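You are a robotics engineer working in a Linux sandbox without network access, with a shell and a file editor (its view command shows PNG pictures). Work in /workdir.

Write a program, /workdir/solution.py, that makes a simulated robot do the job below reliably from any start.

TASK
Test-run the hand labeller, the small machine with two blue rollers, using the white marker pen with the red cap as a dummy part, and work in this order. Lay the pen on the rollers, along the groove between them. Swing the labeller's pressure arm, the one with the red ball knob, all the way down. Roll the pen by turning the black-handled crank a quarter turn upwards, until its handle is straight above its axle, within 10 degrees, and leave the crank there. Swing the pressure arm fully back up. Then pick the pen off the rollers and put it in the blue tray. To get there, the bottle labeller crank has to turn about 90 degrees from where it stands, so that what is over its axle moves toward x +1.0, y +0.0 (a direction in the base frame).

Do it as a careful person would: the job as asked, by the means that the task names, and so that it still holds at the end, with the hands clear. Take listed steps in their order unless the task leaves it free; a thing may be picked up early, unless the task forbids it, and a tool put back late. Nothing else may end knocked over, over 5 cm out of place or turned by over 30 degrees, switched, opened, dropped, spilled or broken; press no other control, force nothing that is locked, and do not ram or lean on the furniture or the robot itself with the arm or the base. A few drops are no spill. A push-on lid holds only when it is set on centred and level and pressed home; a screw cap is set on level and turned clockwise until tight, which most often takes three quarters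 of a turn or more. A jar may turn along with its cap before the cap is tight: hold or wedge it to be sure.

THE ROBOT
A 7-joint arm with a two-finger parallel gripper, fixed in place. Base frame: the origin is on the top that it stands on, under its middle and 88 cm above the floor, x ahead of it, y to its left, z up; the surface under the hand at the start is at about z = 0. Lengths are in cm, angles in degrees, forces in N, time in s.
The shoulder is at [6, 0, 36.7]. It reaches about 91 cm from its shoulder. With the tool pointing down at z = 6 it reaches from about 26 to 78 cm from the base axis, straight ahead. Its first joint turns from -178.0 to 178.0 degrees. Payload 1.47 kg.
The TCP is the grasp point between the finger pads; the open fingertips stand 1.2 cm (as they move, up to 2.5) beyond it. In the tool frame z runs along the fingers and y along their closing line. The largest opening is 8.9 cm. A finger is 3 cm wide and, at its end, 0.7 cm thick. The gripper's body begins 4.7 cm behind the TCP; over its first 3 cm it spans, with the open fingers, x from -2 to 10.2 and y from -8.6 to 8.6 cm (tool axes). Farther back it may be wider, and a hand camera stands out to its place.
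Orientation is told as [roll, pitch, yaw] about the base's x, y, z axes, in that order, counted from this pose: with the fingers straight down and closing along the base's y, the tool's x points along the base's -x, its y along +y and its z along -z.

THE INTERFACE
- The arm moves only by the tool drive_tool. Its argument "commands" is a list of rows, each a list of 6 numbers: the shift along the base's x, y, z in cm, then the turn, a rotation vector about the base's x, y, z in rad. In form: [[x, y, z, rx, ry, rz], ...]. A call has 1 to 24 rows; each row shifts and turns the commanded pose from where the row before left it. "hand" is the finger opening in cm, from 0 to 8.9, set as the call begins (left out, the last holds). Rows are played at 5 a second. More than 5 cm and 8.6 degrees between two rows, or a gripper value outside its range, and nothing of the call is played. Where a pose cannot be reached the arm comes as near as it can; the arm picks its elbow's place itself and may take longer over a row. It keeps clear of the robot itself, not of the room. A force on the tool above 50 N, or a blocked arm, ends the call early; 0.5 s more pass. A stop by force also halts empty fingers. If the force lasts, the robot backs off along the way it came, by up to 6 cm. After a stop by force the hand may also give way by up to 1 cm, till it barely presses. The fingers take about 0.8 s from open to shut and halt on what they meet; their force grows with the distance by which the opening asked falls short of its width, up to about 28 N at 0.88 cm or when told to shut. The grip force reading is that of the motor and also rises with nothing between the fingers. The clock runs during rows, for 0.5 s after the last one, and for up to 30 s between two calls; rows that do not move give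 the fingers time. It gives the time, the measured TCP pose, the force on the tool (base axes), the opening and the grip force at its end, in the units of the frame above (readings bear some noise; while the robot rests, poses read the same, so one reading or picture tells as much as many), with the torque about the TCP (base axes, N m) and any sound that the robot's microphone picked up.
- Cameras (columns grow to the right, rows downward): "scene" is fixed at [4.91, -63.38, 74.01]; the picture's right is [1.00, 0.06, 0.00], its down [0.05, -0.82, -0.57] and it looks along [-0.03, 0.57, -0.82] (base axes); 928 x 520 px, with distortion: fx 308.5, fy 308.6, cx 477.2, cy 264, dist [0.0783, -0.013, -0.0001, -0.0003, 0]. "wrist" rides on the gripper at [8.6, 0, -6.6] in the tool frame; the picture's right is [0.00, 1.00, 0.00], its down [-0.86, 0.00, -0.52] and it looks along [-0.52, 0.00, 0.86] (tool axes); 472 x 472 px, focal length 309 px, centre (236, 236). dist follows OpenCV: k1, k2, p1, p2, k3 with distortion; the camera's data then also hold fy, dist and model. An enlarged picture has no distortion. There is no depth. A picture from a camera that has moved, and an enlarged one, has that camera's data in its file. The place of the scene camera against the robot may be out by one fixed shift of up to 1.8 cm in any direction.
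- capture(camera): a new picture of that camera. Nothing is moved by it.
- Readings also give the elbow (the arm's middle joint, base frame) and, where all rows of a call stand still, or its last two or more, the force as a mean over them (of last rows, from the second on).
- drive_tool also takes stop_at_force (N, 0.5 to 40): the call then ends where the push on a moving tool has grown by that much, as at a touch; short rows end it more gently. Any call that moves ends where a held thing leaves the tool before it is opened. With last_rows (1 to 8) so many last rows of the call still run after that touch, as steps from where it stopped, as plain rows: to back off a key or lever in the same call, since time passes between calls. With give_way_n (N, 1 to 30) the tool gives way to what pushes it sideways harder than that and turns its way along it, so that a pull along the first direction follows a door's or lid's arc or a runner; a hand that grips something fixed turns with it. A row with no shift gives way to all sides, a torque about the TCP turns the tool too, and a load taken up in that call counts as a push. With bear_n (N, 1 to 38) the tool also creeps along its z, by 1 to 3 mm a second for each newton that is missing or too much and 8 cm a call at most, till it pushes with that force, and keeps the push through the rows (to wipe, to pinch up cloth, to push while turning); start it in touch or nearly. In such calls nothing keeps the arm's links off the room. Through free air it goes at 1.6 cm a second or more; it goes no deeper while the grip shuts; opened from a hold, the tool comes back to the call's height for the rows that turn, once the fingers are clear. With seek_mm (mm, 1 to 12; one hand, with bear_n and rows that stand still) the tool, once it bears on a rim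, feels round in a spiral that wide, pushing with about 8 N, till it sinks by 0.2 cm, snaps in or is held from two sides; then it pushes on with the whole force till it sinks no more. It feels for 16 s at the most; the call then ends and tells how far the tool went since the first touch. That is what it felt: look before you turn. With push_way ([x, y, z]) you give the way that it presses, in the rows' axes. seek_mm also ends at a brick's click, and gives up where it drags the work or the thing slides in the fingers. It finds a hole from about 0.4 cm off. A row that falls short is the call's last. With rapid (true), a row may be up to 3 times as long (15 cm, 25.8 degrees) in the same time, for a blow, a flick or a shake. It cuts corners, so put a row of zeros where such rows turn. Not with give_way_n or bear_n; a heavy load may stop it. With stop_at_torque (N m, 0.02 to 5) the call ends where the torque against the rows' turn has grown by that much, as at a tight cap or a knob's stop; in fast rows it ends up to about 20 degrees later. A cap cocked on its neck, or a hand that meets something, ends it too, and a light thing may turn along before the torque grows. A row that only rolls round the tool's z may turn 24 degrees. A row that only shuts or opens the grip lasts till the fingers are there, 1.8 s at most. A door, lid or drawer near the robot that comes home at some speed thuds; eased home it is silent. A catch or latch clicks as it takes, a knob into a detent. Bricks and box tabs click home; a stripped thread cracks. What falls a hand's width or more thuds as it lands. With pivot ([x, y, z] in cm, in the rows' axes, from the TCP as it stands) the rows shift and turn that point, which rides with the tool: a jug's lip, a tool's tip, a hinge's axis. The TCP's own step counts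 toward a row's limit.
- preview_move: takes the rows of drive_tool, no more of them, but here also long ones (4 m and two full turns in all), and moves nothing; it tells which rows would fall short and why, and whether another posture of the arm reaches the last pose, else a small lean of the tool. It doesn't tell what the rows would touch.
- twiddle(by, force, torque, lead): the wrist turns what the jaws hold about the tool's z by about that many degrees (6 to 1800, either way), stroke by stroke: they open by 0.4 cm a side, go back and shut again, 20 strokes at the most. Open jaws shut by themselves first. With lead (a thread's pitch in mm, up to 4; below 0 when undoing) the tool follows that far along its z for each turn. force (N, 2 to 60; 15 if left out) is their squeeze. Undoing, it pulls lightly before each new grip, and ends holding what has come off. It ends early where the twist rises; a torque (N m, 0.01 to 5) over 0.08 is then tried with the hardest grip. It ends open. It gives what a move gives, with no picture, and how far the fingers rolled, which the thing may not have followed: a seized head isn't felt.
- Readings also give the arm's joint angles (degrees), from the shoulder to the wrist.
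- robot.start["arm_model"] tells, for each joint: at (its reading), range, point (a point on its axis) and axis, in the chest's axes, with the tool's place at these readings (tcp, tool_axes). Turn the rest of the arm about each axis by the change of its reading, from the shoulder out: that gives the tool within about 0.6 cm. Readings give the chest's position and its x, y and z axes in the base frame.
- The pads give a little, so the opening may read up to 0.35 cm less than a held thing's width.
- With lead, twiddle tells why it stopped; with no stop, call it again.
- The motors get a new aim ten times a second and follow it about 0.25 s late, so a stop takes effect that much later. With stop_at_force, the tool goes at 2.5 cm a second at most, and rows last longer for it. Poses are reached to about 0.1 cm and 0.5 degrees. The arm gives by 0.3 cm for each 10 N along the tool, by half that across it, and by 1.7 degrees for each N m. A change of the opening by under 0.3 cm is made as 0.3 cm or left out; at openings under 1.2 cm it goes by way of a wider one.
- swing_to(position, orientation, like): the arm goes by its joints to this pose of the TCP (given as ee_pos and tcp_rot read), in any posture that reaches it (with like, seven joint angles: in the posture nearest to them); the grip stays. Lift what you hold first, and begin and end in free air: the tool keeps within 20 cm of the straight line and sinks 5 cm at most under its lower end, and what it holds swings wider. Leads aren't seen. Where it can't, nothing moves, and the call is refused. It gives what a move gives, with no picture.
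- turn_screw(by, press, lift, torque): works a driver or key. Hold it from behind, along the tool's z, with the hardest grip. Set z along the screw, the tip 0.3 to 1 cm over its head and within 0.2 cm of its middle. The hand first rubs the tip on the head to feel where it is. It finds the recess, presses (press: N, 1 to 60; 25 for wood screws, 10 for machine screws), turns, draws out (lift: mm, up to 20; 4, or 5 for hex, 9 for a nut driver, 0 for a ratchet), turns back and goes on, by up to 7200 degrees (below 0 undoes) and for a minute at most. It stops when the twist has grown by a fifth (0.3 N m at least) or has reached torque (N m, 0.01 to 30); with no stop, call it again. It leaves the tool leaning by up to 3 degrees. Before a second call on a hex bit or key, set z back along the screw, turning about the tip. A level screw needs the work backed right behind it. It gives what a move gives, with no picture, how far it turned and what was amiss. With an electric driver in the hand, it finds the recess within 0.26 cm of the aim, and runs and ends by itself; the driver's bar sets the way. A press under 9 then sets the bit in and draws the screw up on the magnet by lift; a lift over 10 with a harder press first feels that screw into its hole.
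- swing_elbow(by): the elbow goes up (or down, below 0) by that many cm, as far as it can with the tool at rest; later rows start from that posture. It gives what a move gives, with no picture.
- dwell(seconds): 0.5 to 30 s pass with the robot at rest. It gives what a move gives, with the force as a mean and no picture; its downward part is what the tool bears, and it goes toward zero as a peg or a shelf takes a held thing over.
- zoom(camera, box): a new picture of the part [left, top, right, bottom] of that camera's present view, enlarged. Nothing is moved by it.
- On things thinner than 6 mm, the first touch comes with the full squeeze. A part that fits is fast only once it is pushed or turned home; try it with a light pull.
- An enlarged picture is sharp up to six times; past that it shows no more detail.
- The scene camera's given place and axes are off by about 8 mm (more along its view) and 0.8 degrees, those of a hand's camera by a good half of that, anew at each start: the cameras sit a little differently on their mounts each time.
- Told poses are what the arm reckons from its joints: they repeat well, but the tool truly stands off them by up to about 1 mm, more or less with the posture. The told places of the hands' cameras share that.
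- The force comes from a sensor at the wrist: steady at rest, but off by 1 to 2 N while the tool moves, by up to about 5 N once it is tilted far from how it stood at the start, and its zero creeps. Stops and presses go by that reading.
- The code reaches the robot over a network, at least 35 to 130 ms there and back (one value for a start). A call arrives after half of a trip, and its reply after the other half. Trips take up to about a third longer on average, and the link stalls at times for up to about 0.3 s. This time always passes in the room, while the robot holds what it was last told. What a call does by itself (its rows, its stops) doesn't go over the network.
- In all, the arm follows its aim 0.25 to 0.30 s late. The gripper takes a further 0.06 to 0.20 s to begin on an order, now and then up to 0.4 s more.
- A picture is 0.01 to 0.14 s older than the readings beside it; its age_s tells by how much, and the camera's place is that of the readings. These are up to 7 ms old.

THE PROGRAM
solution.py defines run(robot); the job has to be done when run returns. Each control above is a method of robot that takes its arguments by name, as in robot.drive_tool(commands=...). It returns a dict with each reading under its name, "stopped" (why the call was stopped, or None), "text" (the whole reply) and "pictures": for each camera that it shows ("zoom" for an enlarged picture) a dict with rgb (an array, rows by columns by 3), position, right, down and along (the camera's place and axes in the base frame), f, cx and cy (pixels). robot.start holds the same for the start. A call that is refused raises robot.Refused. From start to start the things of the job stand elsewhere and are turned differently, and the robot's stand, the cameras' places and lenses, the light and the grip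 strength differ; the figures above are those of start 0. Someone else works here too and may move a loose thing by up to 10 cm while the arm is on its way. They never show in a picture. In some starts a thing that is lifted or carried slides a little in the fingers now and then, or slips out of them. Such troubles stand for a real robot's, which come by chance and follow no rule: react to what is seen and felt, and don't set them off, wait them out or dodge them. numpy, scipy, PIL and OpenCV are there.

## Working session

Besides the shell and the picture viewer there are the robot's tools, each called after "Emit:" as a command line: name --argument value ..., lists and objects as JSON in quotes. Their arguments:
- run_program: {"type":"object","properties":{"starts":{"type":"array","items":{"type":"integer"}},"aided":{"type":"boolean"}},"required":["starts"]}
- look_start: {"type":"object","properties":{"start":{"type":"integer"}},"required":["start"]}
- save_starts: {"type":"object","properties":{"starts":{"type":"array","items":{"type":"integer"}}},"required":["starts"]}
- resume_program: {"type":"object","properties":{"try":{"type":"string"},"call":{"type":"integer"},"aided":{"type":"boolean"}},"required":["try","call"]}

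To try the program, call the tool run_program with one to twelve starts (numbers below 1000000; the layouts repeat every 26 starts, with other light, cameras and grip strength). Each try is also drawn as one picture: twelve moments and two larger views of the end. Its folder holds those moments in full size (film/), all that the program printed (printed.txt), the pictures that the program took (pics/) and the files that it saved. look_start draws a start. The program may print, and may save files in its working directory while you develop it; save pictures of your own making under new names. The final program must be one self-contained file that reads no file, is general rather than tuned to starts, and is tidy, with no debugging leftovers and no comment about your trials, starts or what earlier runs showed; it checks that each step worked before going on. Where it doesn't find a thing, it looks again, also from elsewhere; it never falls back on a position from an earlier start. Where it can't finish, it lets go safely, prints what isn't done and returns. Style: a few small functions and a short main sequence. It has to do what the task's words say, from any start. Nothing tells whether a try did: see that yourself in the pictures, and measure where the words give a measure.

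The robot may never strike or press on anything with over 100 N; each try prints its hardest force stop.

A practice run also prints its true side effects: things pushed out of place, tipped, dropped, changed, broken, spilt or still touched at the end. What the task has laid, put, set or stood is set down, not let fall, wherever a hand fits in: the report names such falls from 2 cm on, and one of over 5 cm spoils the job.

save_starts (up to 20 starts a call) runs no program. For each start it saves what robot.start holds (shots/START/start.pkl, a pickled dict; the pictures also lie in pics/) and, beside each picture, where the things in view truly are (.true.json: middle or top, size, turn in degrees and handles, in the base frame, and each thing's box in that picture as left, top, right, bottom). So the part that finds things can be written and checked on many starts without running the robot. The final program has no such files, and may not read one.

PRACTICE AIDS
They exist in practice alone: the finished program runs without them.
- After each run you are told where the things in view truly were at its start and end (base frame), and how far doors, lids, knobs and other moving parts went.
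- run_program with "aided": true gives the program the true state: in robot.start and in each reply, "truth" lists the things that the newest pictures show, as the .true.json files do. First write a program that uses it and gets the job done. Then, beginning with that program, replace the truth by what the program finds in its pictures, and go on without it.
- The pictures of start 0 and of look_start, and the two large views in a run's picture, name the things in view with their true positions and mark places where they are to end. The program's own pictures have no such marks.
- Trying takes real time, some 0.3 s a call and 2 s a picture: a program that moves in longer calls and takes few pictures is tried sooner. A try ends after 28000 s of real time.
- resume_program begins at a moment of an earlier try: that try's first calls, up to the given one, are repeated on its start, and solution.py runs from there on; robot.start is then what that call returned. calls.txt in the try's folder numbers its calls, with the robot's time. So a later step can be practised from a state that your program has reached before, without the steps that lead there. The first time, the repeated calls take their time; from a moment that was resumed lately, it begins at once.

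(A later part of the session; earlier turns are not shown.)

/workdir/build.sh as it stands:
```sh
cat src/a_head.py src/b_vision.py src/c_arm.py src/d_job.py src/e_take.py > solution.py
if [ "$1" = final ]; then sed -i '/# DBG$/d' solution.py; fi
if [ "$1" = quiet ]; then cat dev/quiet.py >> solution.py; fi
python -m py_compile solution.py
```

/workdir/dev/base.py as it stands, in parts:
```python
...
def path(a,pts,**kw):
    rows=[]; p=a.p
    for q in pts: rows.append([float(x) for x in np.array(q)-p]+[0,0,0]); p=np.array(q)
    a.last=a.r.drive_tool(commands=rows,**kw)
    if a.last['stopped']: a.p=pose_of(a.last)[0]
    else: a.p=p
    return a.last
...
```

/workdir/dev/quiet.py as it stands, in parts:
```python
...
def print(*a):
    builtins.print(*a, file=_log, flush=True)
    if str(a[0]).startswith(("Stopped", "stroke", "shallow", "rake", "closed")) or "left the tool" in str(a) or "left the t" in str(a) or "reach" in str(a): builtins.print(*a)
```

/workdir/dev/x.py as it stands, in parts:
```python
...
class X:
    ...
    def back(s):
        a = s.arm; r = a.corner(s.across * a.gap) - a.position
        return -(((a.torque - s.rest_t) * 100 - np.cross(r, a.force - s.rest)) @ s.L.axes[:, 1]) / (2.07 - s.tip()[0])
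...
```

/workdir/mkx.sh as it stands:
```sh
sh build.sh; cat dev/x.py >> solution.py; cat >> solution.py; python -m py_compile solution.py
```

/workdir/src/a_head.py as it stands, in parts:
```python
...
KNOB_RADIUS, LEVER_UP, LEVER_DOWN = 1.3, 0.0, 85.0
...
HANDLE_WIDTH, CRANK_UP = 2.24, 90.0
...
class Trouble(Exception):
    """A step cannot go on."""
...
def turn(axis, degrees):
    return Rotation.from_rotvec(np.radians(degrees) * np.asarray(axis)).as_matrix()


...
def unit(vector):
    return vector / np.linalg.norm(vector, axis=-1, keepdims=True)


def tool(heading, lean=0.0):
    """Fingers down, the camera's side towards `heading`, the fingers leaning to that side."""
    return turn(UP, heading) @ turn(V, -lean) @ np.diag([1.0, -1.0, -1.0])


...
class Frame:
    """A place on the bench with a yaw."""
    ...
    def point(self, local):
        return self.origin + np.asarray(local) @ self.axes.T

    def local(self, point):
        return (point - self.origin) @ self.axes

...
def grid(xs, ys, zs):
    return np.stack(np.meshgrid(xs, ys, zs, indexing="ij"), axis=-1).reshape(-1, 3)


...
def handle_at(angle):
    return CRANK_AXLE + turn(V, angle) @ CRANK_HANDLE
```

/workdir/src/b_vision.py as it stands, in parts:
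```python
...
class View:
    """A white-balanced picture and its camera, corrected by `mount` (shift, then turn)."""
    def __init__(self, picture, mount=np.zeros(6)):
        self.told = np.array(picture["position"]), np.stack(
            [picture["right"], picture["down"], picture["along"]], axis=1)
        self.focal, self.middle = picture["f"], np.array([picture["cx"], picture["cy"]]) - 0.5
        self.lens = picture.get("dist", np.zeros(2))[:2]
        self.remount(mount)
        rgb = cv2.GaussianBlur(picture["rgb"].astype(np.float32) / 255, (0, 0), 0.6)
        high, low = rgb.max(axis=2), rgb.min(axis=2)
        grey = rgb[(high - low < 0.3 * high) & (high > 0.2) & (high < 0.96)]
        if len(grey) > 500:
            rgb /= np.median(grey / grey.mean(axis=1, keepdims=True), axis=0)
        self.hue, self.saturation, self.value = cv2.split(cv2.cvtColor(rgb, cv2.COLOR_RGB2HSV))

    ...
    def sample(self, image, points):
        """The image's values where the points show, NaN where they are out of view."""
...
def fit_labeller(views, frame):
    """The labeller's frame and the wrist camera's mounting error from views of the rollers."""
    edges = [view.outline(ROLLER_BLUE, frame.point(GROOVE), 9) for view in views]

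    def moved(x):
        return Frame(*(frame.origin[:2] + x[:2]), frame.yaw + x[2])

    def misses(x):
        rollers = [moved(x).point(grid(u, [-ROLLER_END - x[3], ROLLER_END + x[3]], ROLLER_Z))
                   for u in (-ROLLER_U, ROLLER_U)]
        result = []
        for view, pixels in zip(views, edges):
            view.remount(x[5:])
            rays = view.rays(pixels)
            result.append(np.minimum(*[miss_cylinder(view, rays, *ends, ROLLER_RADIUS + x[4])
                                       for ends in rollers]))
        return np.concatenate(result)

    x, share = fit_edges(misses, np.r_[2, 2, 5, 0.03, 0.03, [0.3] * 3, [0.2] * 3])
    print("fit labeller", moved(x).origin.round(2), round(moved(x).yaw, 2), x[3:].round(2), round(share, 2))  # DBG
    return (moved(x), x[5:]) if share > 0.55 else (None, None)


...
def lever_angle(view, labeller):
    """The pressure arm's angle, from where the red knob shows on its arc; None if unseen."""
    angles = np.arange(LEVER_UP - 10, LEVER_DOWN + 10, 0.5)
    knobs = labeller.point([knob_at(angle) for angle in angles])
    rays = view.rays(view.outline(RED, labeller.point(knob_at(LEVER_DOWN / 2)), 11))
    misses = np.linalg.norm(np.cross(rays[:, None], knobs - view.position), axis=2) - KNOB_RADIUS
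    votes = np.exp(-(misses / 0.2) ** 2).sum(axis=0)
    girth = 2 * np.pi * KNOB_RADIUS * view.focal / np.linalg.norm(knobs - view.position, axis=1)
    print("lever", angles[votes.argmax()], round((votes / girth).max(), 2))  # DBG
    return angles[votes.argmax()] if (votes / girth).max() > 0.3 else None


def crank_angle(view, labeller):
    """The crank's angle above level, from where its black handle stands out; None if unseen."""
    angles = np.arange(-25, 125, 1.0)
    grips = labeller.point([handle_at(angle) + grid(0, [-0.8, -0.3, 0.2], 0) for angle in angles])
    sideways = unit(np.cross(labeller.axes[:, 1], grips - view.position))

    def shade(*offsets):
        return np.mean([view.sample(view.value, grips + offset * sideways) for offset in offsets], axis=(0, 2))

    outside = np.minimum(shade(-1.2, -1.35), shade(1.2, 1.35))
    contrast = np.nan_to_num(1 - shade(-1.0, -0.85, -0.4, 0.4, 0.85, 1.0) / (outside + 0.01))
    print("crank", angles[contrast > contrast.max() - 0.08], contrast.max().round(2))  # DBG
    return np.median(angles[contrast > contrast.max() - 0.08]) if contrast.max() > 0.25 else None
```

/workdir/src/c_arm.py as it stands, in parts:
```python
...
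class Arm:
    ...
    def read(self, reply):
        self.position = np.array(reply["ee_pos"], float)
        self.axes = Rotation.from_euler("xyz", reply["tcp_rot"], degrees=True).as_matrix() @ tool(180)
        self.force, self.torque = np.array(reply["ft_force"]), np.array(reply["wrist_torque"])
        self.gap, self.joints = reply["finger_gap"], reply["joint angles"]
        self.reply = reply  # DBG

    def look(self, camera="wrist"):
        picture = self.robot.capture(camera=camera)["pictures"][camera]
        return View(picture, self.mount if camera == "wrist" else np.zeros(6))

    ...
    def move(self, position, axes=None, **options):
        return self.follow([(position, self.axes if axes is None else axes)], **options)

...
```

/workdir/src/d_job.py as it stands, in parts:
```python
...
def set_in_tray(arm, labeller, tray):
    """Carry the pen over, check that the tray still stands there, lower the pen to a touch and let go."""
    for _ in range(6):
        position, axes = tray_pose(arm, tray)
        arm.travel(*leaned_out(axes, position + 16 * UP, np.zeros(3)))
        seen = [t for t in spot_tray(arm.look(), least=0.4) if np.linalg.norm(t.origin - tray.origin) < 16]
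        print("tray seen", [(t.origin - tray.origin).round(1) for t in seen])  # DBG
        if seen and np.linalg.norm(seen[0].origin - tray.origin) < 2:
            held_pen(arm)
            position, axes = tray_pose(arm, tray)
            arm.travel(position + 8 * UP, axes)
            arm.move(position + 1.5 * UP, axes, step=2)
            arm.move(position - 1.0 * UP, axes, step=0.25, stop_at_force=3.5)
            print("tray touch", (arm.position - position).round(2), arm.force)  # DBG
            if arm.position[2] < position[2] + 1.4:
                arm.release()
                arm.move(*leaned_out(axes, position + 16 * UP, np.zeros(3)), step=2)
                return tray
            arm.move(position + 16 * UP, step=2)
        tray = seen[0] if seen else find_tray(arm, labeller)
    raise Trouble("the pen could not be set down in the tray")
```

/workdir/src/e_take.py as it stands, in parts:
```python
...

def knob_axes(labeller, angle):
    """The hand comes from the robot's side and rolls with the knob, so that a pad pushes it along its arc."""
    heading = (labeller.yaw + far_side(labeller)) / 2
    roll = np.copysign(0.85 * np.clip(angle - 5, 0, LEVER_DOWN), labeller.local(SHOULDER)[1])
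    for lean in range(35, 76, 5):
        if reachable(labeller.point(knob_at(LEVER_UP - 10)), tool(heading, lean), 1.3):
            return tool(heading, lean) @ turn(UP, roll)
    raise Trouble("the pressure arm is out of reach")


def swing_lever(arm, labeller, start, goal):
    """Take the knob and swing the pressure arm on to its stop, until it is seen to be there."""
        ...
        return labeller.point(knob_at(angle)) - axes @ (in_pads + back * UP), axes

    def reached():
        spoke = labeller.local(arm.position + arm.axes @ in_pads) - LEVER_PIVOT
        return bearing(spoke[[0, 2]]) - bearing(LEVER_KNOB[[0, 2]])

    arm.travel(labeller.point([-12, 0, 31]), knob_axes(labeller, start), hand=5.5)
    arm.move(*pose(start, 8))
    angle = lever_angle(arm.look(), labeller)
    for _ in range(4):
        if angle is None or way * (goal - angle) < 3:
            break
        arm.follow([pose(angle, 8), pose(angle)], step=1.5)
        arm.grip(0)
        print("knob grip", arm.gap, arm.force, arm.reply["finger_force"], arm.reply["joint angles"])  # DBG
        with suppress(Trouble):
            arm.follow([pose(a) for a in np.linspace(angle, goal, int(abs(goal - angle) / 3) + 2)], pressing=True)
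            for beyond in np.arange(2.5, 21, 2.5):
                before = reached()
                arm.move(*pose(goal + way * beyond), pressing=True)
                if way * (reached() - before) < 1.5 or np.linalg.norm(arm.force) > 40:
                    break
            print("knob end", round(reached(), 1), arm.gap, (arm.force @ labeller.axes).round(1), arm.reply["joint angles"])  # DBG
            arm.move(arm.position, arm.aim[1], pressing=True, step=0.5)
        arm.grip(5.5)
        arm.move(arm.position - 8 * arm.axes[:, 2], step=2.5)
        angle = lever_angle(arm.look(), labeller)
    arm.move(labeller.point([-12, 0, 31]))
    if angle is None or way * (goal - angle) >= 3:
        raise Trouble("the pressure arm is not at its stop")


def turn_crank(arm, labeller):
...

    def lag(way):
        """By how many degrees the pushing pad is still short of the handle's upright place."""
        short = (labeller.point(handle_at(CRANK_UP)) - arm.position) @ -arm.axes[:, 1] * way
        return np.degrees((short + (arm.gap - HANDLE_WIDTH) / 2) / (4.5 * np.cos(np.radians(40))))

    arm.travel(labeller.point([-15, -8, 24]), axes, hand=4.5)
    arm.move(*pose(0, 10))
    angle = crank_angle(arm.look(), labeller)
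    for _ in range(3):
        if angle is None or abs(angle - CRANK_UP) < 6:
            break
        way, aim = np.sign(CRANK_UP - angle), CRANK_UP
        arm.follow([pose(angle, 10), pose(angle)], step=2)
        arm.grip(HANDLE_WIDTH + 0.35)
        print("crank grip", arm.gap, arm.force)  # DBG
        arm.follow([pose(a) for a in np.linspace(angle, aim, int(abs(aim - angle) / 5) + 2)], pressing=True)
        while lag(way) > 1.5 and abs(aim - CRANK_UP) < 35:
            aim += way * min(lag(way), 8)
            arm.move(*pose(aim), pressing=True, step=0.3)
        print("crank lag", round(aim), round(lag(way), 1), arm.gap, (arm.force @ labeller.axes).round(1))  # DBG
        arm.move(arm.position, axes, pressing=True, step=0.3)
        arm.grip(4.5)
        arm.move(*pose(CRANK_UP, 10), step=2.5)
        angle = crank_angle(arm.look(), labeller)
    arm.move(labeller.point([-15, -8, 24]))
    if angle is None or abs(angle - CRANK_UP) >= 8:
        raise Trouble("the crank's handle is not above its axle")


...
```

Emit:
run_program --starts '[34,45,38,46]'

```text
start 34: the program ran to its end; ended at 212 s after 117 calls; force stops 0; side effects: none; picture: runs/061_start34/film.png
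truly, at the start (base frame, cm): marker pen middle [62.4, 14.0, 0.9], turned -48.0 degrees; bottle labeller rollers top [82.7, 2.1, 6.7], turned -135.0 degrees; bottle labeller pressure arm middle [87.8, -3.0, 20.6], turned to -0.0 degrees (shut 0.0, open 85.0); bottle labeller crank middle [77.9, 1.6, 6.0], turned to 90.0 degrees (shut 0.0, open 360.0); catch tray middle [32.0, 16.1, 2.5], turned -68.0 degrees; syrup filler lever middle [60.1, -35.9, 26.6], turned to -0.0 degrees (shut 0.0, open 60.0); thickness gauge plunger middle [40.5, -39.1, 24.4], slid to 4.99 (shut 0.0, open 5.0); thickness gauge data key middle [39.1, -37.6, 15.3], slid to -0.0 (shut 0.0, open 0.3); sample tablet middle [31.8, -21.9, 0.8], turned -135.0 degrees; sample tablet middle [30.3, -20.4, 0.8], turned -135.0 degrees; sample tablet middle [33.4, -23.5, 0.8], turned -135.0 degrees; sample dish middle [31.8, -21.9, 0.7], turned -135.0 degrees
truly, at the end (base frame, cm): marker pen middle [32.0, 16.1, 1.3], turned 102.0 degrees; bottle labeller rollers top [82.7, 2.1, 6.7], turned -135.0 degrees; bottle labeller pressure arm middle [87.8, -3.0, 20.6], turned to 0.0 degrees (shut 0.0, open 85.0); bottle labeller crank middle [78.6, 0.9, 6.9], turned to 181.2 degrees (shut 0.0, open 360.0); catch tray middle [32.0, 16.1, 2.5], turned -68.0 degrees; pill bottle middle [57.3, 29.0, 4.9], turned -85.0 degrees; record pad middle [16.6, -15.2, 0.5], turned -132.0 degrees; bottle cap middle [69.3, 29.7, 9.3], turned -106.0 degrees; sample tablet middle [30.3, -20.4, 0.8], turned -135.0 degrees; sample tablet middle [31.8, -21.9, 0.8], turned -135.0 degrees; pill bottle middle [69.3, 29.7, 4.9], turned -106.0 degrees; sample dish middle [31.8, -21.9, 0.7], turned -135.0 degrees; sample tablet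 middle [33.4, -23.5, 0.8], turned -135.0 degrees
truly, parts that move: bottle labeller pressure arm turns from 0 (shut) to 85 (open) degrees: -0 at the start, -0 to 85 on the way, 0 at the end; bottle labeller crank turns from 0 (shut) to 360 (open) degrees: 90 at the start, 90 to 181.2 on the way, 181.2 at the end; syrup filler lever turns from 0 (shut) to 60 (open) degrees: -0 at the start, -0 to -0 on the way, -0 at the end; thickness gauge plunger slides from 0 (shut) to 50 (open) mm: 49.9 at the start, 49.9 to 49.9 on the way, 49.9 at the end; thickness gauge data key slides from 0 (shut) to 3 (open) mm: -0 at the start, -0 to -0 on the way, -0 at the end; vial crimper lever turns from 0 (shut) to 70 (open) degrees: -0 at the start, -0 to -0 on the way, -0 at the end; bottle labeller idle roller turns from 0 (shut) to 360 (open) degrees: 0 at the start, -261.1 to 0.1 on the way, -160.6 at the end; vial crimper ram slides from 0 (shut) to 45 (open) mm: -0 at the start, -0 to -0 on the way, -0 at the end
   stop: stopped in row 4: the held thing left the too [61.19 15.36  9.47] [ 0.  -0.4  0. ]
stroke
closed 1.68 [ 1.  -0.7  1.7]

start 45: the program ran to its end; ended at 226 s after 127 calls; force stops 0; side effects: none; picture: runs/061_start45/film.png
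truly, at the start (base frame, cm): marker pen middle [55.8, -4.1, 0.9], turned 111.0 degrees; bottle labeller rollers top [68.6, 12.0, 6.7], turned -45.0 degrees; bottle labeller pressure arm middle [73.7, 17.1, 20.6], turned to -0.0 degrees (shut 0.0, open 85.0); bottle labeller crank middle [69.1, 7.3, 6.0], turned to 90.0 degrees (shut 0.0, open 360.0); catch tray middle [45.5, -48.4, 2.5], turned -104.0 degrees; vial crimper lever middle [49.6, 25.0, 30.0], turned to -0.0 degrees (shut 0.0, open 70.0); bottle cap middle [41.0, -1.4, 9.3], turned -16.0 degrees; bottle cap middle [29.0, -0.7, 9.3], turned -160.0 degrees; vial crimper ram middle [46.3, 30.8, 16.6], slid to -0.0 (shut 0.0, open 4.5); pill bottle middle [41.0, -1.4, 4.9], turned -16.0 degrees; pill bottle middle [29.0, -0.7, 4.9], turned -160.0 degrees; desiccant canister middle [40.3, 10.8, 1.0], turned -117.0 degrees; desiccant canister middle [43.5, 7.5, 1.0], turned 61.0 degrees; desiccant canister middle [37.0, 13.7, 1.0], turned -62.0 degrees; uncrimped vial middle [22.7, 15.9, 3.2], turned -114.0 degrees; pill bottle middle [41.7, -13.4, 4.9], turned 5.0 degrees
truly, at the end (base frame, cm): marker pen middle [45.8, -48.4, 1.2], turned 70.0 degrees; bottle labeller rollers top [68.6, 12.0, 6.7], turned -45.0 degrees; bottle labeller pressure arm middle [73.7, 17.1, 20.6], turned to 0.0 degrees (shut 0.0, open 85.0); bottle labeller crank middle [69.8, 7.9, 6.9], turned to 180.7 degrees (shut 0.0, open 360.0); catch tray middle [45.5, -48.4, 2.5], turned -104.0 degrees; record pad middle [85.9, -54.1, 0.5], turned -42.0 degrees
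truly, parts that move: bottle labeller pressure arm turns from 0 (shut) to 85 (open) degrees: -0 at the start, -0 to 85 on the way, 0 at the end; bottle labeller crank turns from 0 (shut) to 360 (open) degrees: 90 at the start, 89.9 to 180.8 on the way, 180.7 at the end; vial crimper lever turns from 0 (shut) to 70 (open) degrees: -0 at the start, -0 to -0 on the way, -0 at the end; vial crimper ram slides from 0 (shut) to 45 (open) mm: -0 at the start, -0 to -0 on the way, -0 at the end; bottle labeller idle roller turns from 0 (shut) to 360 (open) degrees: 0 at the start, -204.3 to 0 on the way, -149.1 at the end; syrup filler stroke dial turns from 0 (shut) to 180 (open) degrees: 90 at the start, 90 to 90 on the way, 90 at the end; syrup filler lever turns from 0 (shut) to 60 (open) degrees: -0 at the start, -0 to -0 on the way, -0 at the end
stroke
stroke
closed 1.67 [1.  0.  2.6]
   stop: stopped in row 8: the held thing left the too [63.07  6.4  16.93] [ 0.1 -0.3 -0.2]

start 38: the program ran to its end; ended at 181 s after 102 calls; force stops 0; side effects: none; picture: runs/061_start38/film.png
truly, at the start (base frame, cm): marker pen middle [41.9, -47.1, 0.9], turned 133.0 degrees; bottle labeller rollers top [57.0, -40.0, 6.7], turned -90.0 degrees; bottle labeller pressure arm middle [64.2, -40.0, 20.6], turned to -0.0 degrees (shut 0.0, open 85.0); bottle labeller crank middle [54.0, -43.8, 6.0], turned to 90.0 degrees (shut 0.0, open 360.0); catch tray middle [-0.7, -77.3, 2.5], turned 24.0 degrees; vial crimper lever middle [52.8, -17.4, 30.0], turned to -0.0 degrees (shut 0.0, open 70.0); vial crimper ram middle [54.5, -11.0, 16.6], slid to -0.0 (shut 0.0, open 4.5); bottle cap middle [28.0, -30.0, 9.3], turned -61.0 degrees; bottle cap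 middle [20.0, -21.0, 9.3], turned 155.0 degrees; desiccant canister middle [35.8, -16.5, 1.0], turned -107.0 degrees; desiccant canister middle [36.1, -20.9, 1.0], turned -162.0 degrees; pill bottle middle [28.0, -30.0, 4.9], turned -61.0 degrees; desiccant canister middle [36.0, -25.4, 1.0], turned 16.0 degrees; pill bottle middle [20.0, -21.0, 4.9], turned 155.0 degrees; uncrimped vial middle [27.3, -4.8, 3.2], turned -159.0 degrees; uncrimped vial middle [27.3, 0.9, 3.2], turned 132.0 degrees
truly, at the end (base frame, cm): marker pen middle [0.4, -77.0, 1.3], turned -6.0 degrees; bottle labeller rollers top [57.0, -40.0, 6.7], turned -90.0 degrees; bottle labeller pressure arm middle [64.2, -40.0, 20.6], turned to -0.0 degrees (shut 0.0, open 85.0); bottle labeller crank middle [54.9, -43.8, 6.9], turned to 181.0 degrees (shut 0.0, open 360.0); catch tray middle [-0.7, -77.3, 2.5], turned 24.0 degrees; record pad middle [22.5, -99.0, 0.5], turned -87.0 degrees; pill bottle middle [20.0, -39.0, 4.9], turned -40.0 degrees; sample tablet middle [38.0, -93.0, 0.8], turned -90.0 degrees; sample dish middle [38.0, -93.0, 0.7], turned -90.0 degrees
truly, parts that move: bottle labeller pressure arm turns from 0 (shut) to 85 (open) degrees: -0 at the start, -0 to 85 on the way, -0 at the end; bottle labeller crank turns from 0 (shut) to 360 (open) degrees: 90 at the start, 90 to 181 on the way, 181 at the end; vial crimper lever turns from 0 (shut) to 70 (open) degrees: -0 at the start, -0 to -0 on the way, -0 at the end; vial crimper ram slides from 0 (shut) to 45 (open) mm: -0 at the start, -0 to -0 on the way, -0 at the end; bottle labeller idle roller turns from 0 (shut) to 360 (open) degrees: 0 at the start, -268.4 to 0 on the way, -158.6 at the end; syrup filler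 stroke dial turns from 0 (shut) to 180 (open) degrees: 90 at the start, 90 to 90 on the way, 90 at the end
stroke
shallow 1.31
closed 1.63 [ 0.2 -0.   2. ]

start 46: the program ran to its end; ended at 239 s after 136 calls; force stops 0; side effects: none; picture: runs/061_start46/film.png
truly, at the start (base frame, cm): marker pen middle [33.5, -43.2, 0.9], turned -26.0 degrees; bottle labeller rollers top [57.0, -40.0, 6.7], turned -90.0 degrees; bottle labeller pressure arm middle [64.2, -40.0, 20.6], turned to -0.0 degrees (shut 0.0, open 85.0); bottle labeller crank middle [54.0, -43.8, 6.0], turned to 90.0 degrees (shut 0.0, open 360.0); catch tray middle [-1.2, -75.0, 2.5], turned -23.0 degrees; bottle cap middle [28.0, -30.0, 9.3], turned -61.0 degrees; bottle cap middle [20.0, -21.0, 9.3], turned 155.0 degrees; pill bottle middle [20.0, -39.0, 4.9], turned -40.0 degrees; pill bottle middle [28.0, -30.0, 4.9], turned -61.0 degrees; pill bottle middle [20.0, -21.0, 4.9], turned 155.0 degrees; desiccant canister middle [36.0, -25.4, 1.0], turned 16.0 degrees; desiccant canister middle [36.1, -20.9, 1.0], turned -162.0 degrees
truly, at the end (base frame, cm): marker pen middle [-0.1, -73.8, 1.3], turned 125.0 degrees; bottle labeller rollers top [57.0, -40.0, 6.7], turned -90.0 degrees; bottle labeller pressure arm middle [64.2, -40.0, 20.6], turned to -0.0 degrees (shut 0.0, open 85.0); bottle labeller crank middle [54.9, -43.8, 6.9], turned to 180.9 degrees (shut 0.0, open 360.0); catch tray middle [-1.2, -75.0, 2.5], turned -23.0 degrees; record pad middle [22.5, -99.0, 0.5], turned -87.0 degrees; pill bottle middle [20.0, -39.0, 4.9], turned -40.0 degrees
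truly, parts that move: bottle labeller pressure arm turns from 0 (shut) to 85 (open) degrees: -0 at the start, -0 to 85 on the way, -0 at the end; bottle labeller crank turns from 0 (shut) to 360 (open) degrees: 90 at the start, 90 to 181.2 on the way, 180.9 at the end; bottle labeller idle roller turns from 0 (shut) to 360 (open) degrees: 0 at the start, -203.6 to 0 on the way, -131.1 at the end; vial crimper ram slides from 0 (shut) to 45 (open) mm: -0 at the start, -0 to -0 on the way, -0 at the end; syrup filler stroke dial turns from 0 (shut) to 180 (open) degrees: 90 at the start, 90 to 90 on the way, 90 at the end; vial crimper lever turns from 0 (shut) to 70 (open) degrees: -0 at the start, -0 to -0 on the way, -0 at the end; syrup filler lever turns from 0 (shut) to 60 (open) degrees: -0 at the start, -0 to -0 on the way, -0 at the end
   stop: stopped in row 2: the held thing left the too [ 69.7  -42.45  24.11] [ 5.6 -5.9 -1. ]
   stop: stopped in row 2: the held thing left the too [ 69.86 -41.79  22.92] [-1.4 -2.8 -0.2]
stroke
stroke
closed 1.68 [1.1 0.3 0.9]
```

```bash
cd /workdir && ls runs/061_start46; grep -h "knob\|lever\|stop" runs/061_start46/log.txt | cut -c1-150; for s in 34 45 38 46; do echo == $s; grep -h "^crank\|^elbow\|^plan\|tray seen\|tray touch" runs/061_start$s/log.txt | cut -c1-110; done
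```

```text
calls.txt
film
film.png
log.txt
pics
printed.txt
solution.py
   stop: stopped in row 9: the force on the tool chang [ 57.12 -39.98   9.91] [-0.2  0.3  1.3]
lever 0.0 0.52
knob grip 2.55 [-1.4 -1.6 -0.3] 22.0 [-49.0, 40.3, 20.6, 88.0, -47.9, 24.7, 47.2]
   stop: stopped in row 24: the arm was blocked (hand  [ 57.4  -39.07  24.22] [-0.7 -1.7 -0.4]
lever 51.5 0.54
knob grip 2.55 [ 0.4 -0.1 -0.1] 21.9 [-51.4, 26.5, 12.0, 111.5, -43.6, 10.1, 82.9]
knob end 87.9 2.52 [ 7.1  1.5 28.1] [-33.4, 30.3, -13.1, 120.7, -38.2, -10.0, 113.8]
lever 86.0 0.56
lever 86.5 0.45
knob grip 2.55 [ 1.3 -0.4  0.8] 21.7 [-38.5, 28.0, -7.1, 120.3, -39.5, -4.0, 110.6]
   stop: stopped in row 2: the held thing left the too [ 69.7  -42.45  24.11] [ 5.6 -5.9 -1. ]
lever 3.5 0.44
knob grip 2.55 [-1.5 -1.5 -0.2] 21.9 [-51.1, 39.4, 22.5, 89.6, -48.2, 24.6, 46.8]
   stop: stopped in row 2: the held thing left the too [ 69.86 -41.79  22.92] [-1.4 -2.8 -0.2]
lever 0.0 0.44
   stop: stopped in row 7: the force on the tool chang [ -0.1  -73.39   3.92] [ 0.8 -0.3  0.5]
== 34
elbow [60.6, 57.8, -62.4] [32.1, 38.5, -21.5]
plan [((True, 0, 0), 0), ((True, 0, 1.5), 3)]
plan [((True, 0, 0), 0), ((True, 0, 1.5), 3)]
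crank [-3. -2. -1.] 0.53
crank grip 2.56 [-0.2 -0.5  0.2]
crank lag 96 -0.2 2.59 [-2.3  0.1 -0.9]
crank [88. 89. 90.] 0.47
elbow [71.2, 42.9, -63.3] [62.5, 34.4, -53.7]
tray seen [array([-0.4,  0.7,  0. ])]
tray touch [0.06 0.02 0.14] [-0.1 -0.5  1.1]
== 45
plan [((False, 0, 0), 0), ((False, 0, 1.5), 3)]
crank [-2. -1.  0.  1.] 0.49
crank grip 2.55 [ 0.  -0.4  0.2]
crank lag 96 -0.9 2.58 [-2.9 -1.1 -1. ]
crank [89. 90. 91. 92.] 0.43
plan [((False, 0, 0), 0), ((False, 0, -1.5), 3)]
tray seen [array([ 0.5, -0.9,  0. ])]
tray touch [-0.02 -0.   -0.16] [0.3 0.  0.2]
== 38
plan [((False, 0, 0), 0), ((False, 0, -1.5), 3)]
crank [-5. -4. -3. -2.] 0.52
crank grip 2.56 [-0.3 -0.2 -0.3]
crank lag 95 -0.2 2.62 [-3.5 -0.8 -1.2]
crank [87. 88. 89.] 0.45
tray seen [array([ 0.7, -0. ,  0. ])]
tray touch [-0.05 -0.12  0.15] [0.8 0.  0.7]
== 46
elbow [-118.0, 32.4, 69.7] [-78.2, 14.6, 28.1]
plan [((False, 0, 0), 0), ((False, 0, 1.5), 3)]
plan [((False, 0, 0), 0), ((False, 0, -1.5), 3)]
crank [-3. -2. -1.  0.] 0.5
crank grip 2.55 [ 0.4 -0.1  0.1]
crank lag 95 0.6 2.64 [-2.6  0.5 -1.6]
crank [88. 89. 90.] 0.5
elbow [-97.5, 46.1, 57.5] [-73.4, 31.0, 29.5]
tray seen [array([-0.2, -0.4,  0. ])]
tray touch [0.03 0.   0.5 ] [ 0.8 -0.3  0.5]
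```

```bash
cd /workdir && grep -n "blocked" runs/061_start46/log.txt; ls runs/061_start46/pics runs/061_start34/pics | grep "wrist.png" | tr '\n' ' '; python - <<'E'
from PIL import Image
import glob
fs=sorted(glob.glob('runs/061_start46/pics/*wrist.png'))[13:21]+sorted(glob.glob('runs/061_start34/pics/*wrist.png'))[16:20]
W=Image.new('RGB',(370*4,370*3))
for i,f in enumerate(fs): W.paste(Image.open(f).resize((370,370),Image.LANCZOS),(i%4*370,i//4*370))
W.save('pics/m0.png'); print([f[-13:-10] for f in fs])
E
```

```text
31:   stop: stopped in row 24: the arm was blocked (hand  [ 57.4  -39.07  24.22] [-0.7 -1.7 -0.4]
000_wrist.png 001_wrist.png 007_wrist.png 010_wrist.png 012_wrist.png 013_wrist.png 018_wrist.png 020_wrist.png 023_wrist.png 029_wrist.png 031_wrist.png 034_wrist.png 036_wrist.png 039_wrist.png 047_wrist.png 053_wrist.png 058_wrist.png 075_wrist.png 081_wrist.png 091_wrist.png 098_wrist.png 112_wrist.png 114_wrist.png 117_wrist.png 122_wrist.png 128_wrist.png 135_wrist.png 136_wrist.png 143_wrist.png 000_wrist.png 001_wrist.png 003_wrist.png 006_wrist.png 008_wrist.png 009_wrist.png 015_wrist.png 018_wrist.png 021_wrist.png 023_wrist.png 026_wrist.png 030_wrist.png 033_wrist.png 041_wrist.png 047_wrist.png 052_wrist.png 060_wrist.png 078_wrist.png 082_wrist.png 092_wrist.png 097_wrist.png 112_wrist.png 127_wrist.png 129_wrist.png 132_wrist.png 138_wrist.png 144_wrist.png 150_wrist.png 158_wrist.png 159_wrist.png 166_wrist.png ['041', '047', '052', '060', '078', '082', '092', '097', '058', '075', '081', '091']
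```

View /workdir/pics/m0.png

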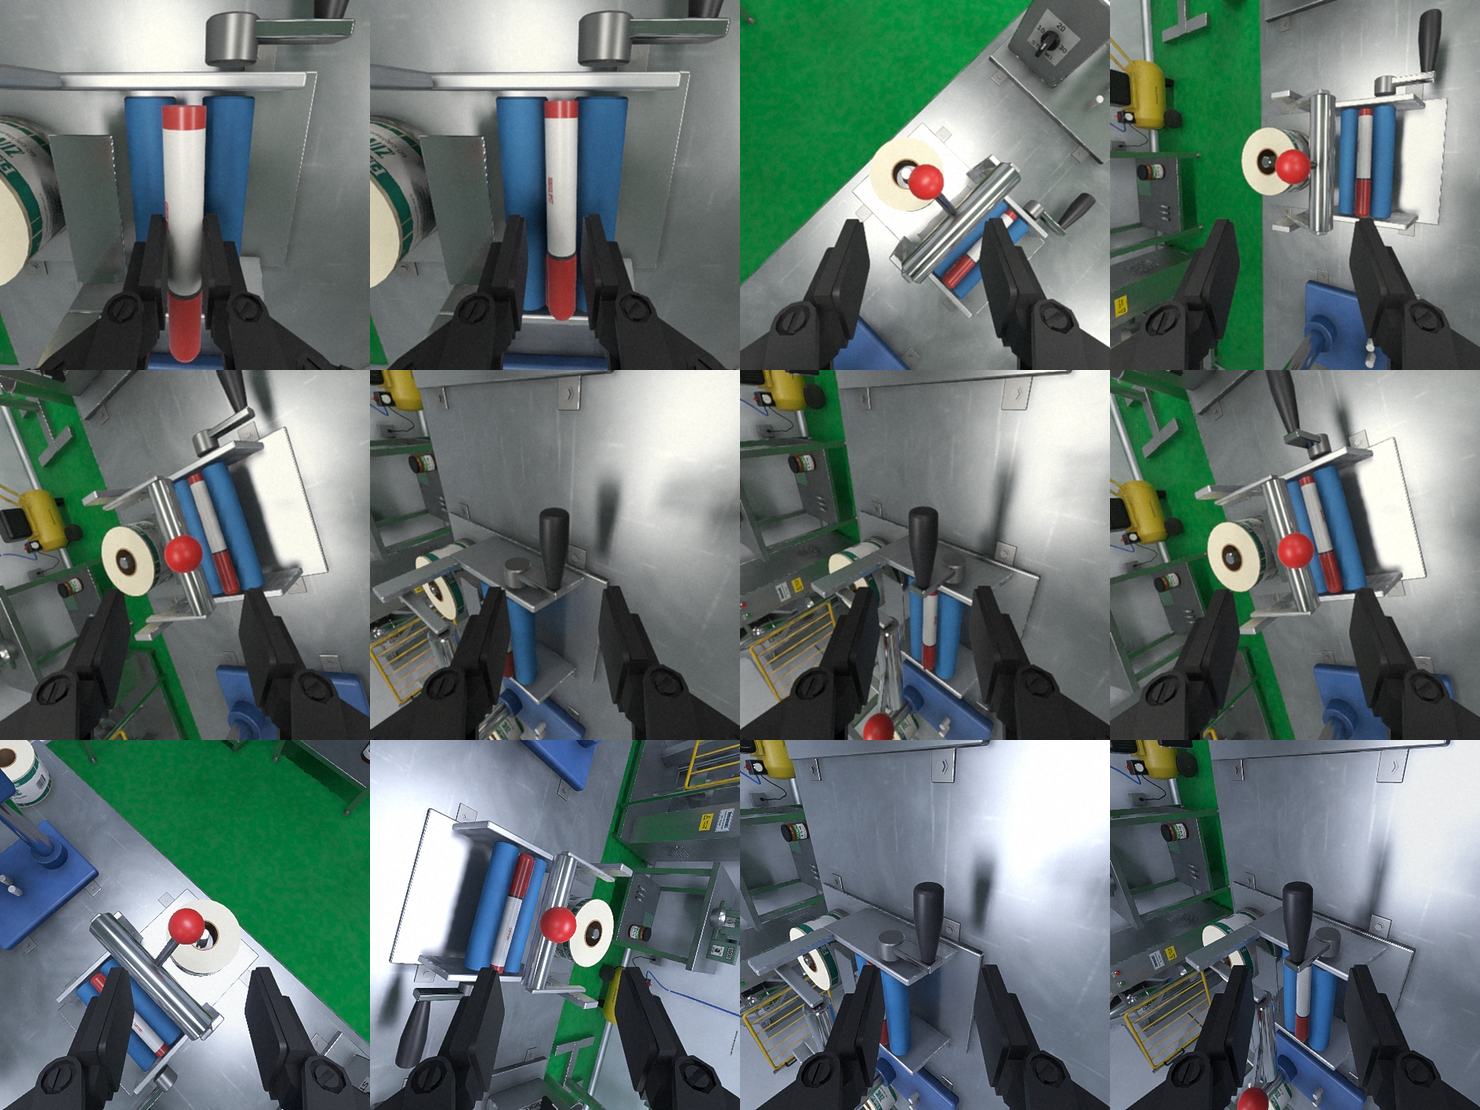

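```bash
cd /workdir && cat > dev/t6.py <<'E'
import sys,json,glob,re; sys.path.insert(0,'/workdir')
exec(open('src/a_head.py').read()+open('src/b_vision.py').read())
from PIL import Image
def load(f):
    d=json.load(open(f.replace('.png','.json'))); d['rgb']=np.array(Image.open(f).convert('RGB')); return d
def known(run):
    l=[l for l in open(run+'/log.txt') if l.startswith('fit labeller')][-1]
    n=[float(x) for x in re.findall(r'-?\d+\.?\d*',l)]
    return Frame(n[0],n[1],n[3]), np.array(n[6:12])
def curves(view,labeller):
    angles = np.arange(-25, 125, 1.0)
    grips = labeller.point([handle_at(angle) + grid(0, [-0.8, -0.3, 0.2], 0) for angle in angles])
    sideways = unit(np.cross(labeller.axes[:, 1], grips - view.position))
    def shade(*offsets):
        return np.mean([view.sample(view.value, grips + offset * sideways) for offset in offsets], axis=(0, 2))
    out=[]
    for o,i in (((1.2,1.35),(-1.0, -0.85, -0.4, 0.4, 0.85, 1.0)),((1.25,1.45,1.65),np.linspace(-.95,.95,9)),((1.25,1.5,1.75,2),np.linspace(-.95,.95,9))):
        outside = np.minimum(shade(*-np.array(o)), shade(*o))
        c = np.nan_to_num(1 - shade(*i) / (outside + 0.01))
        a=np.median(angles[c>c.max()-.08]); far=np.abs(angles-a)>8
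        out.append('%5.1f %.2f (%3.0f %.2f)'%(a,c.max(),angles[far][c[far].argmax()],c[far].max()))
    return ' | '.join(out)
for run in sorted(glob.glob('runs/'+sys.argv[1])):
    L,m=known(run); want=turn(L.axes[:, 1], -40) @ tool(L.yaw - 90)
    for f in sorted(glob.glob(run+'/pics/*wrist.png')):
        d=json.load(open(f.replace('.png','.json')))
        if np.array(d['right'])@want[:,1]>.999 and L.local(np.array(d['position']))[1]<-20: print(run[-8:],curves(View(load(f),m),L))
E
python dev/t6.py '061*'; grep -n "" runs/061_start46/calls.txt | sed -n 50,62p
```

```text
_start34  -2.0 0.53 (-21 0.22) |  -2.5 0.48 (-21 0.21) |  -3.0 0.47 (-12 0.26)
_start34  89.0 0.48 ( 77 0.29) |  89.0 0.46 ( 77 0.31) |  89.0 0.47 ( 77 0.32)
_start38  -3.5 0.52 (-24 0.28) |  -4.0 0.47 (-25 0.26) |  -4.0 0.47 (-24 0.27)
_start38  88.0 0.45 ( 76 0.24) |  87.0 0.42 ( 76 0.26) |  87.0 0.46 ( 77 0.30)
_start45  -0.5 0.48 (-19 0.19) |  -1.0 0.47 (-10 0.21) |  -1.5 0.45 (-10 0.29)
_start45  90.5 0.42 ( 79 0.23) |  89.0 0.45 ( 21 0.32) |  88.0 0.45 ( 79 0.34)
_start46  -1.5 0.50 (-20 0.21) |  -1.5 0.47 (-25 0.20) |  -2.0 0.46 (-11 0.26)
_start46  89.0 0.50 ( 77 0.22) |  88.5 0.46 ( 75 0.26) |  87.5 0.47 ( 79 0.34)
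50:50 98.8 s drive_tool
51:51 99.8 s drive_tool
52:52 100.8 s drive_tool
53:53 101.8 s drive_tool
54:54 102.8 s drive_tool
55:55 103.8 s drive_tool
56:56 104.8 s drive_tool
57:57 107.6 s drive_tool
58:58 109.8 s drive_tool
59:59 111.4 s drive_tool
60:60 111.5 s capture
61:61 112.9 s drive_tool
62:62 115.3 s drive_tool
```

```bash
cd /workdir && python - <<'E'
s=open('dev/t6.py').read()
a=s.index("    for o,i in"); b=s.index("        a=np.median")
s=s[:a]+'''    for o,i in (((1.2,1.35),(0.85,1.0)),((1.25,1.45),(0.7,0.85,1.0)),((1.3,1.5),(0.75,0.95))):
        c = np.nan_to_num(np.minimum(*[1 - shade(*side*np.array(i)) / (shade(*side*np.array(o)) + 0.01) for side in (1,-1)]))
'''+s[b:]
open('dev/t6.py','w').write(s)
E
python dev/t6.py '061*'; grep -n "" runs/061_start46/calls.txt | sed -n 38,50p
```

```text
_start34  -2.0 0.47 ( 26 0.22) |  -2.0 0.40 ( 26 0.18) |  -2.0 0.42 ( 27 0.17)
_start34  89.5 0.40 ( 76 0.22) |  91.0 0.37 ( 77 0.27) |  90.5 0.42 ( 74 0.29)
_start38  -3.0 0.48 (121 0.09) |  -2.5 0.41 ( 39 0.10) |  -2.0 0.45 ( 28 0.11)
_start38  88.0 0.46 ( 63 0.15) |  89.5 0.41 ( 11 0.15) |  88.5 0.42 ( 12 0.16)
_start45  -1.0 0.40 ( 26 0.10) |   0.0 0.34 (-21 0.11) |  -0.5 0.36 (-21 0.12)
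_start45  91.0 0.41 ( 72 0.18) |  92.0 0.38 ( 72 0.23) |  91.5 0.42 ( 73 0.24)
_start46  -1.5 0.45 ( 27 0.23) |  -1.0 0.40 ( 27 0.18) |  -1.0 0.42 ( 27 0.20)
_start46  89.0 0.46 ( 75 0.16) |  90.5 0.42 ( 78 0.20) |  89.5 0.46 ( 78 0.20)
38:38 75.7 s drive_tool
39:39 77.5 s drive_tool
40:40 77.6 s capture
41:41 79.9 s drive_tool
42:42 81.5 s drive_tool
43:43 87.4 s drive_tool
44:44 88.8 s drive_tool
45:45 90.4 s drive_tool
46:46 90.5 s capture
47:47 92.9 s drive_tool
48:48 94.3 s drive_tool
49:49 97.8 s drive_tool
50:50 98.8 s drive_tool
```

```bash
cd /workdir && python - <<'E'
from dev.sub import sub
sub('src/b_vision.py',
('def crank_angle(view, labeller):','def crank_angle(view, labeller, expected):'),
('''    print("crank", angles[contrast > contrast.max() - 0.08], contrast.max().round(2))  # DBG
    return np.median(angles[contrast > contrast.max() - 0.08]) if contrast.max() > 0.25 else None
''','''    best = np.argmax(np.convolve(contrast, np.ones(3) / 3, "same") - 0.01 * np.minimum(abs(angles - expected), 10))
    print("crank", angles[best], contrast[best].round(2))  # DBG
    return angles[best] if contrast[best] > 0.22 else None
'''),
('(votes / girth).max() > 0.3 else','(votes / girth).max() > 0.25 else'))
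sub('src/e_take.py',
('def knob_axes(','''def read_angle(arm, measure, *details):
    """An angle measured in the wrist picture, if need be from further back."""
    for _ in range(3):
        angle = measure(arm.look(), *details)
        if angle is not None:
            return angle
        arm.move(arm.position + arm.axes @ [0, 1.5, -3])
    raise Trouble("a handle of the labeller cannot be made out")


def knob_axes('''),
('''    angle = lever_angle(arm.look(), labeller)
    for _ in range(4):
        if angle is None or way * (goal - angle) < 3:
            break
''','''    for _ in range(6):
        angle = read_angle(arm, lever_angle, labeller)
        if way * (goal - angle) < 3:
            arm.move(labeller.point([-12, 0, 31]))
            return
'''),
('''        angle = lever_angle(arm.look(), labeller)
    arm.move(labeller.point([-12, 0, 31]))
    if angle is None or way * (goal - angle) >= 3:
        raise Trouble("the pressure arm is not at its stop")
''','''    raise Trouble("the pressure arm is not at its stop")
'''),
('''    angle = crank_angle(arm.look(), labeller)
    for _ in range(3):
        if angle is None or abs(angle - CRANK_UP) < 6:
            break
''','''    for expected in (0, CRANK_UP, CRANK_UP, CRANK_UP, CRANK_UP):
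        angle = read_angle(arm, crank_angle, labeller, expected)
        if abs(angle - CRANK_UP) < 7:
            arm.move(labeller.point([-15, -8, 24]))
            return
'''),
('''        angle = crank_angle(arm.look(), labeller)
    arm.move(labeller.point([-15, -8, 24]))
    if angle is None or abs(angle - CRANK_UP) >= 8:
        raise Trouble("the crank's handle is not above its axle")
''','''    raise Trouble("the crank's handle is not above its axle")
'''))
E
grep "fit labeller" runs/061_start46/log.txt | tail -1
cat > dev/kn.py <<'E'
import re,sys
l=[l for l in open('runs/'+sys.argv[1]+'/log.txt') if l.startswith('fit labeller')][-1]
n=[float(x) for x in re.findall(r'-?\d+\.?\d*',l)]
print('KNOWN[0] =',((n[0],n[1],n[3]),tuple(n[6:12])))
E
(python dev/kn.py 061_start46; cat <<'E'
def run(robot):
    x = X(robot, 0); arm, L = x.arm, x.L
    inner = robot.drive_tool
    class R:
        def __getattr__(s, n): return getattr(robot, n)
        def drive_tool(s, **o):
            r = inner(**o)
            if r['stopped']: print(r['text'][:900])
            return r
    arm.robot = R()
    swing_lever(arm, L, LEVER_UP, LEVER_DOWN)
E
) | sh mkx.sh
```

```text
fit labeller [ 57.09 -39.93   0.  ] 0.23 [-0.    0.06  0.03 -0.1   0.45 -0.02  0.06 -0.  ] 0.98
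```

Emit:
resume_program --try "061_start46" --call 37

```text
start 46: the program ran to its end; ended at 113 s after 25 calls; force stops 0; side effects: none; picture: runs/062_start46/film.png
truly, at the start (base frame, cm): marker pen middle [33.5, -43.2, 0.9], turned -26.0 degrees; bottle labeller rollers top [57.0, -40.0, 6.7], turned -90.0 degrees; bottle labeller pressure arm middle [64.2, -40.0, 20.6], turned to -0.0 degrees (shut 0.0, open 85.0); bottle labeller crank middle [54.0, -43.8, 6.0], turned to 90.0 degrees (shut 0.0, open 360.0); catch tray middle [-1.2, -75.0, 2.5], turned -23.0 degrees; bottle cap middle [28.0, -30.0, 9.3], turned -61.0 degrees; bottle cap middle [20.0, -21.0, 9.3], turned 155.0 degrees; pill bottle middle [20.0, -39.0, 4.9], turned -40.0 degrees; pill bottle middle [28.0, -30.0, 4.9], turned -61.0 degrees; pill bottle middle [20.0, -21.0, 4.9], turned 155.0 degrees; desiccant canister middle [36.0, -25.4, 1.0], turned 16.0 degrees; desiccant canister middle [36.1, -20.9, 1.0], turned -162.0 degrees
truly, at the end (base frame, cm): marker pen middle [57.0, -39.9, 7.0], turned 91.0 degrees; bottle labeller rollers top [57.0, -40.0, 6.7], turned -90.0 degrees; bottle labeller pressure arm middle [57.0, -40.0, 14.0], turned to 85.0 degrees (shut 0.0, open 85.0); bottle labeller crank middle [54.0, -43.8, 6.0], turned to 90.0 degrees (shut 0.0, open 360.0); catch tray middle [-1.2, -75.0, 2.5], turned -23.0 degrees; bottle labeller idle roller middle [59.1, -40.0, 6.0], turned to -26.1 degrees (shut 0.0, open 360.0); bottle cap middle [28.0, -30.0, 9.3], turned -61.0 degrees; pill bottle middle [28.0, -30.0, 4.9], turned -61.0 degrees; vial crimper ram middle [54.5, -11.0, 16.6], slid to -0.0 (shut 0.0, open 4.5); desiccant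 canister middle [36.0, -25.4, 1.0], turned 16.0 degrees; desiccant canister middle [36.1, -20.9, 1.0], turned -162.0 degrees; pill bottle middle [20.0, -39.0, 4.9], turned -40.0 degrees; label roll middle [71.5, -40.0, 5.0], turned 144.0 degrees; bottle cap middle [20.0, -21.0, 9.3], turned 155.0 degrees; desiccant canister middle [35.8, -16.5, 1.0], turned -107.0 degrees; pill bottle middle [20.0, -21.0, 4.9], turned 155.0 degrees
truly, parts that move: bottle labeller pressure arm turns from 0 (shut) to 85 (open) degrees: -0 at the start, -0 to 85 on the way, 85 at the end; bottle labeller crank turns from 0 (shut) to 360 (open) degrees: 90 at the start, 90 to 90 on the way, 90 at the end; bottle labeller idle roller turns from 0 (shut) to 360 (open) degrees: 0 at the start, -26.1 to 0 on the way, -26.1 at the end; vial crimper ram slides from 0 (shut) to 45 (open) mm: -0 at the start, -0 to -0 on the way, -0 at the end; syrup filler stroke dial turns from 0 (shut) to 180 (open) degrees: 90 at the start, 90 to 90 on the way, 90 at the end; syrup filler lever turns from 0 (shut) to 60 (open) degrees: -0 at the start, -0 to -0 on the way, -0 at the end
lever 0.0 0.49
knob grip 2.55 [-1.4 -1.4 -0.3] 22.1 [-49.5, 40.4, 21.3, 88.0, -47.3, 24.9, 46.3]
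time: 88.5
ee_pos: [57.38, -39.12, 24.17]
tcp_rot: [-32.6, 21.1, 77.7]
ft_force: [-0.5, -1.3, -0.4]
wrist_torque: [-0.06, -0.13, 0.04]
finger_gap: 2.55
finger_force: 21.8
joint angles: [-44.7, 23.9, 3.6, 116.4, -40.4, 1.9, 94.0]
elbow: [18.1, -11.5, 61.41]
joints allow a turn about the tool's z of: [170.0, -290.0]
chest position: [0.0, 0.01, 36.7]
chest axes: [[1.0, -0.0001, 0.0], [0.0001, 1.0, 0.0], [0.0, 0.0, 1.0]]
stops so far: 1
stopped in row 24: the arm was blocked (hand on something outside); the commanded pose is now the measured one
   stop: stopped in row 24: the arm was blocked (hand  [ 57.38 -39.12  24.17] [-0.5 -1.3 -0.4]
lever 51.5 0.47
knob grip 2.55 [-0.8 -0.2 -0.4] 21.9 [-49.9, 26.3, 10.4, 111.8, -39.8, 9.7, 79.8]
knob end 87.9 2.52 [ 5.8  1.3 27.1] [-33.4, 30.1, -12.5, 121.4, -33.2, -10.2, 109.1]
lever 86.0 0.49
```

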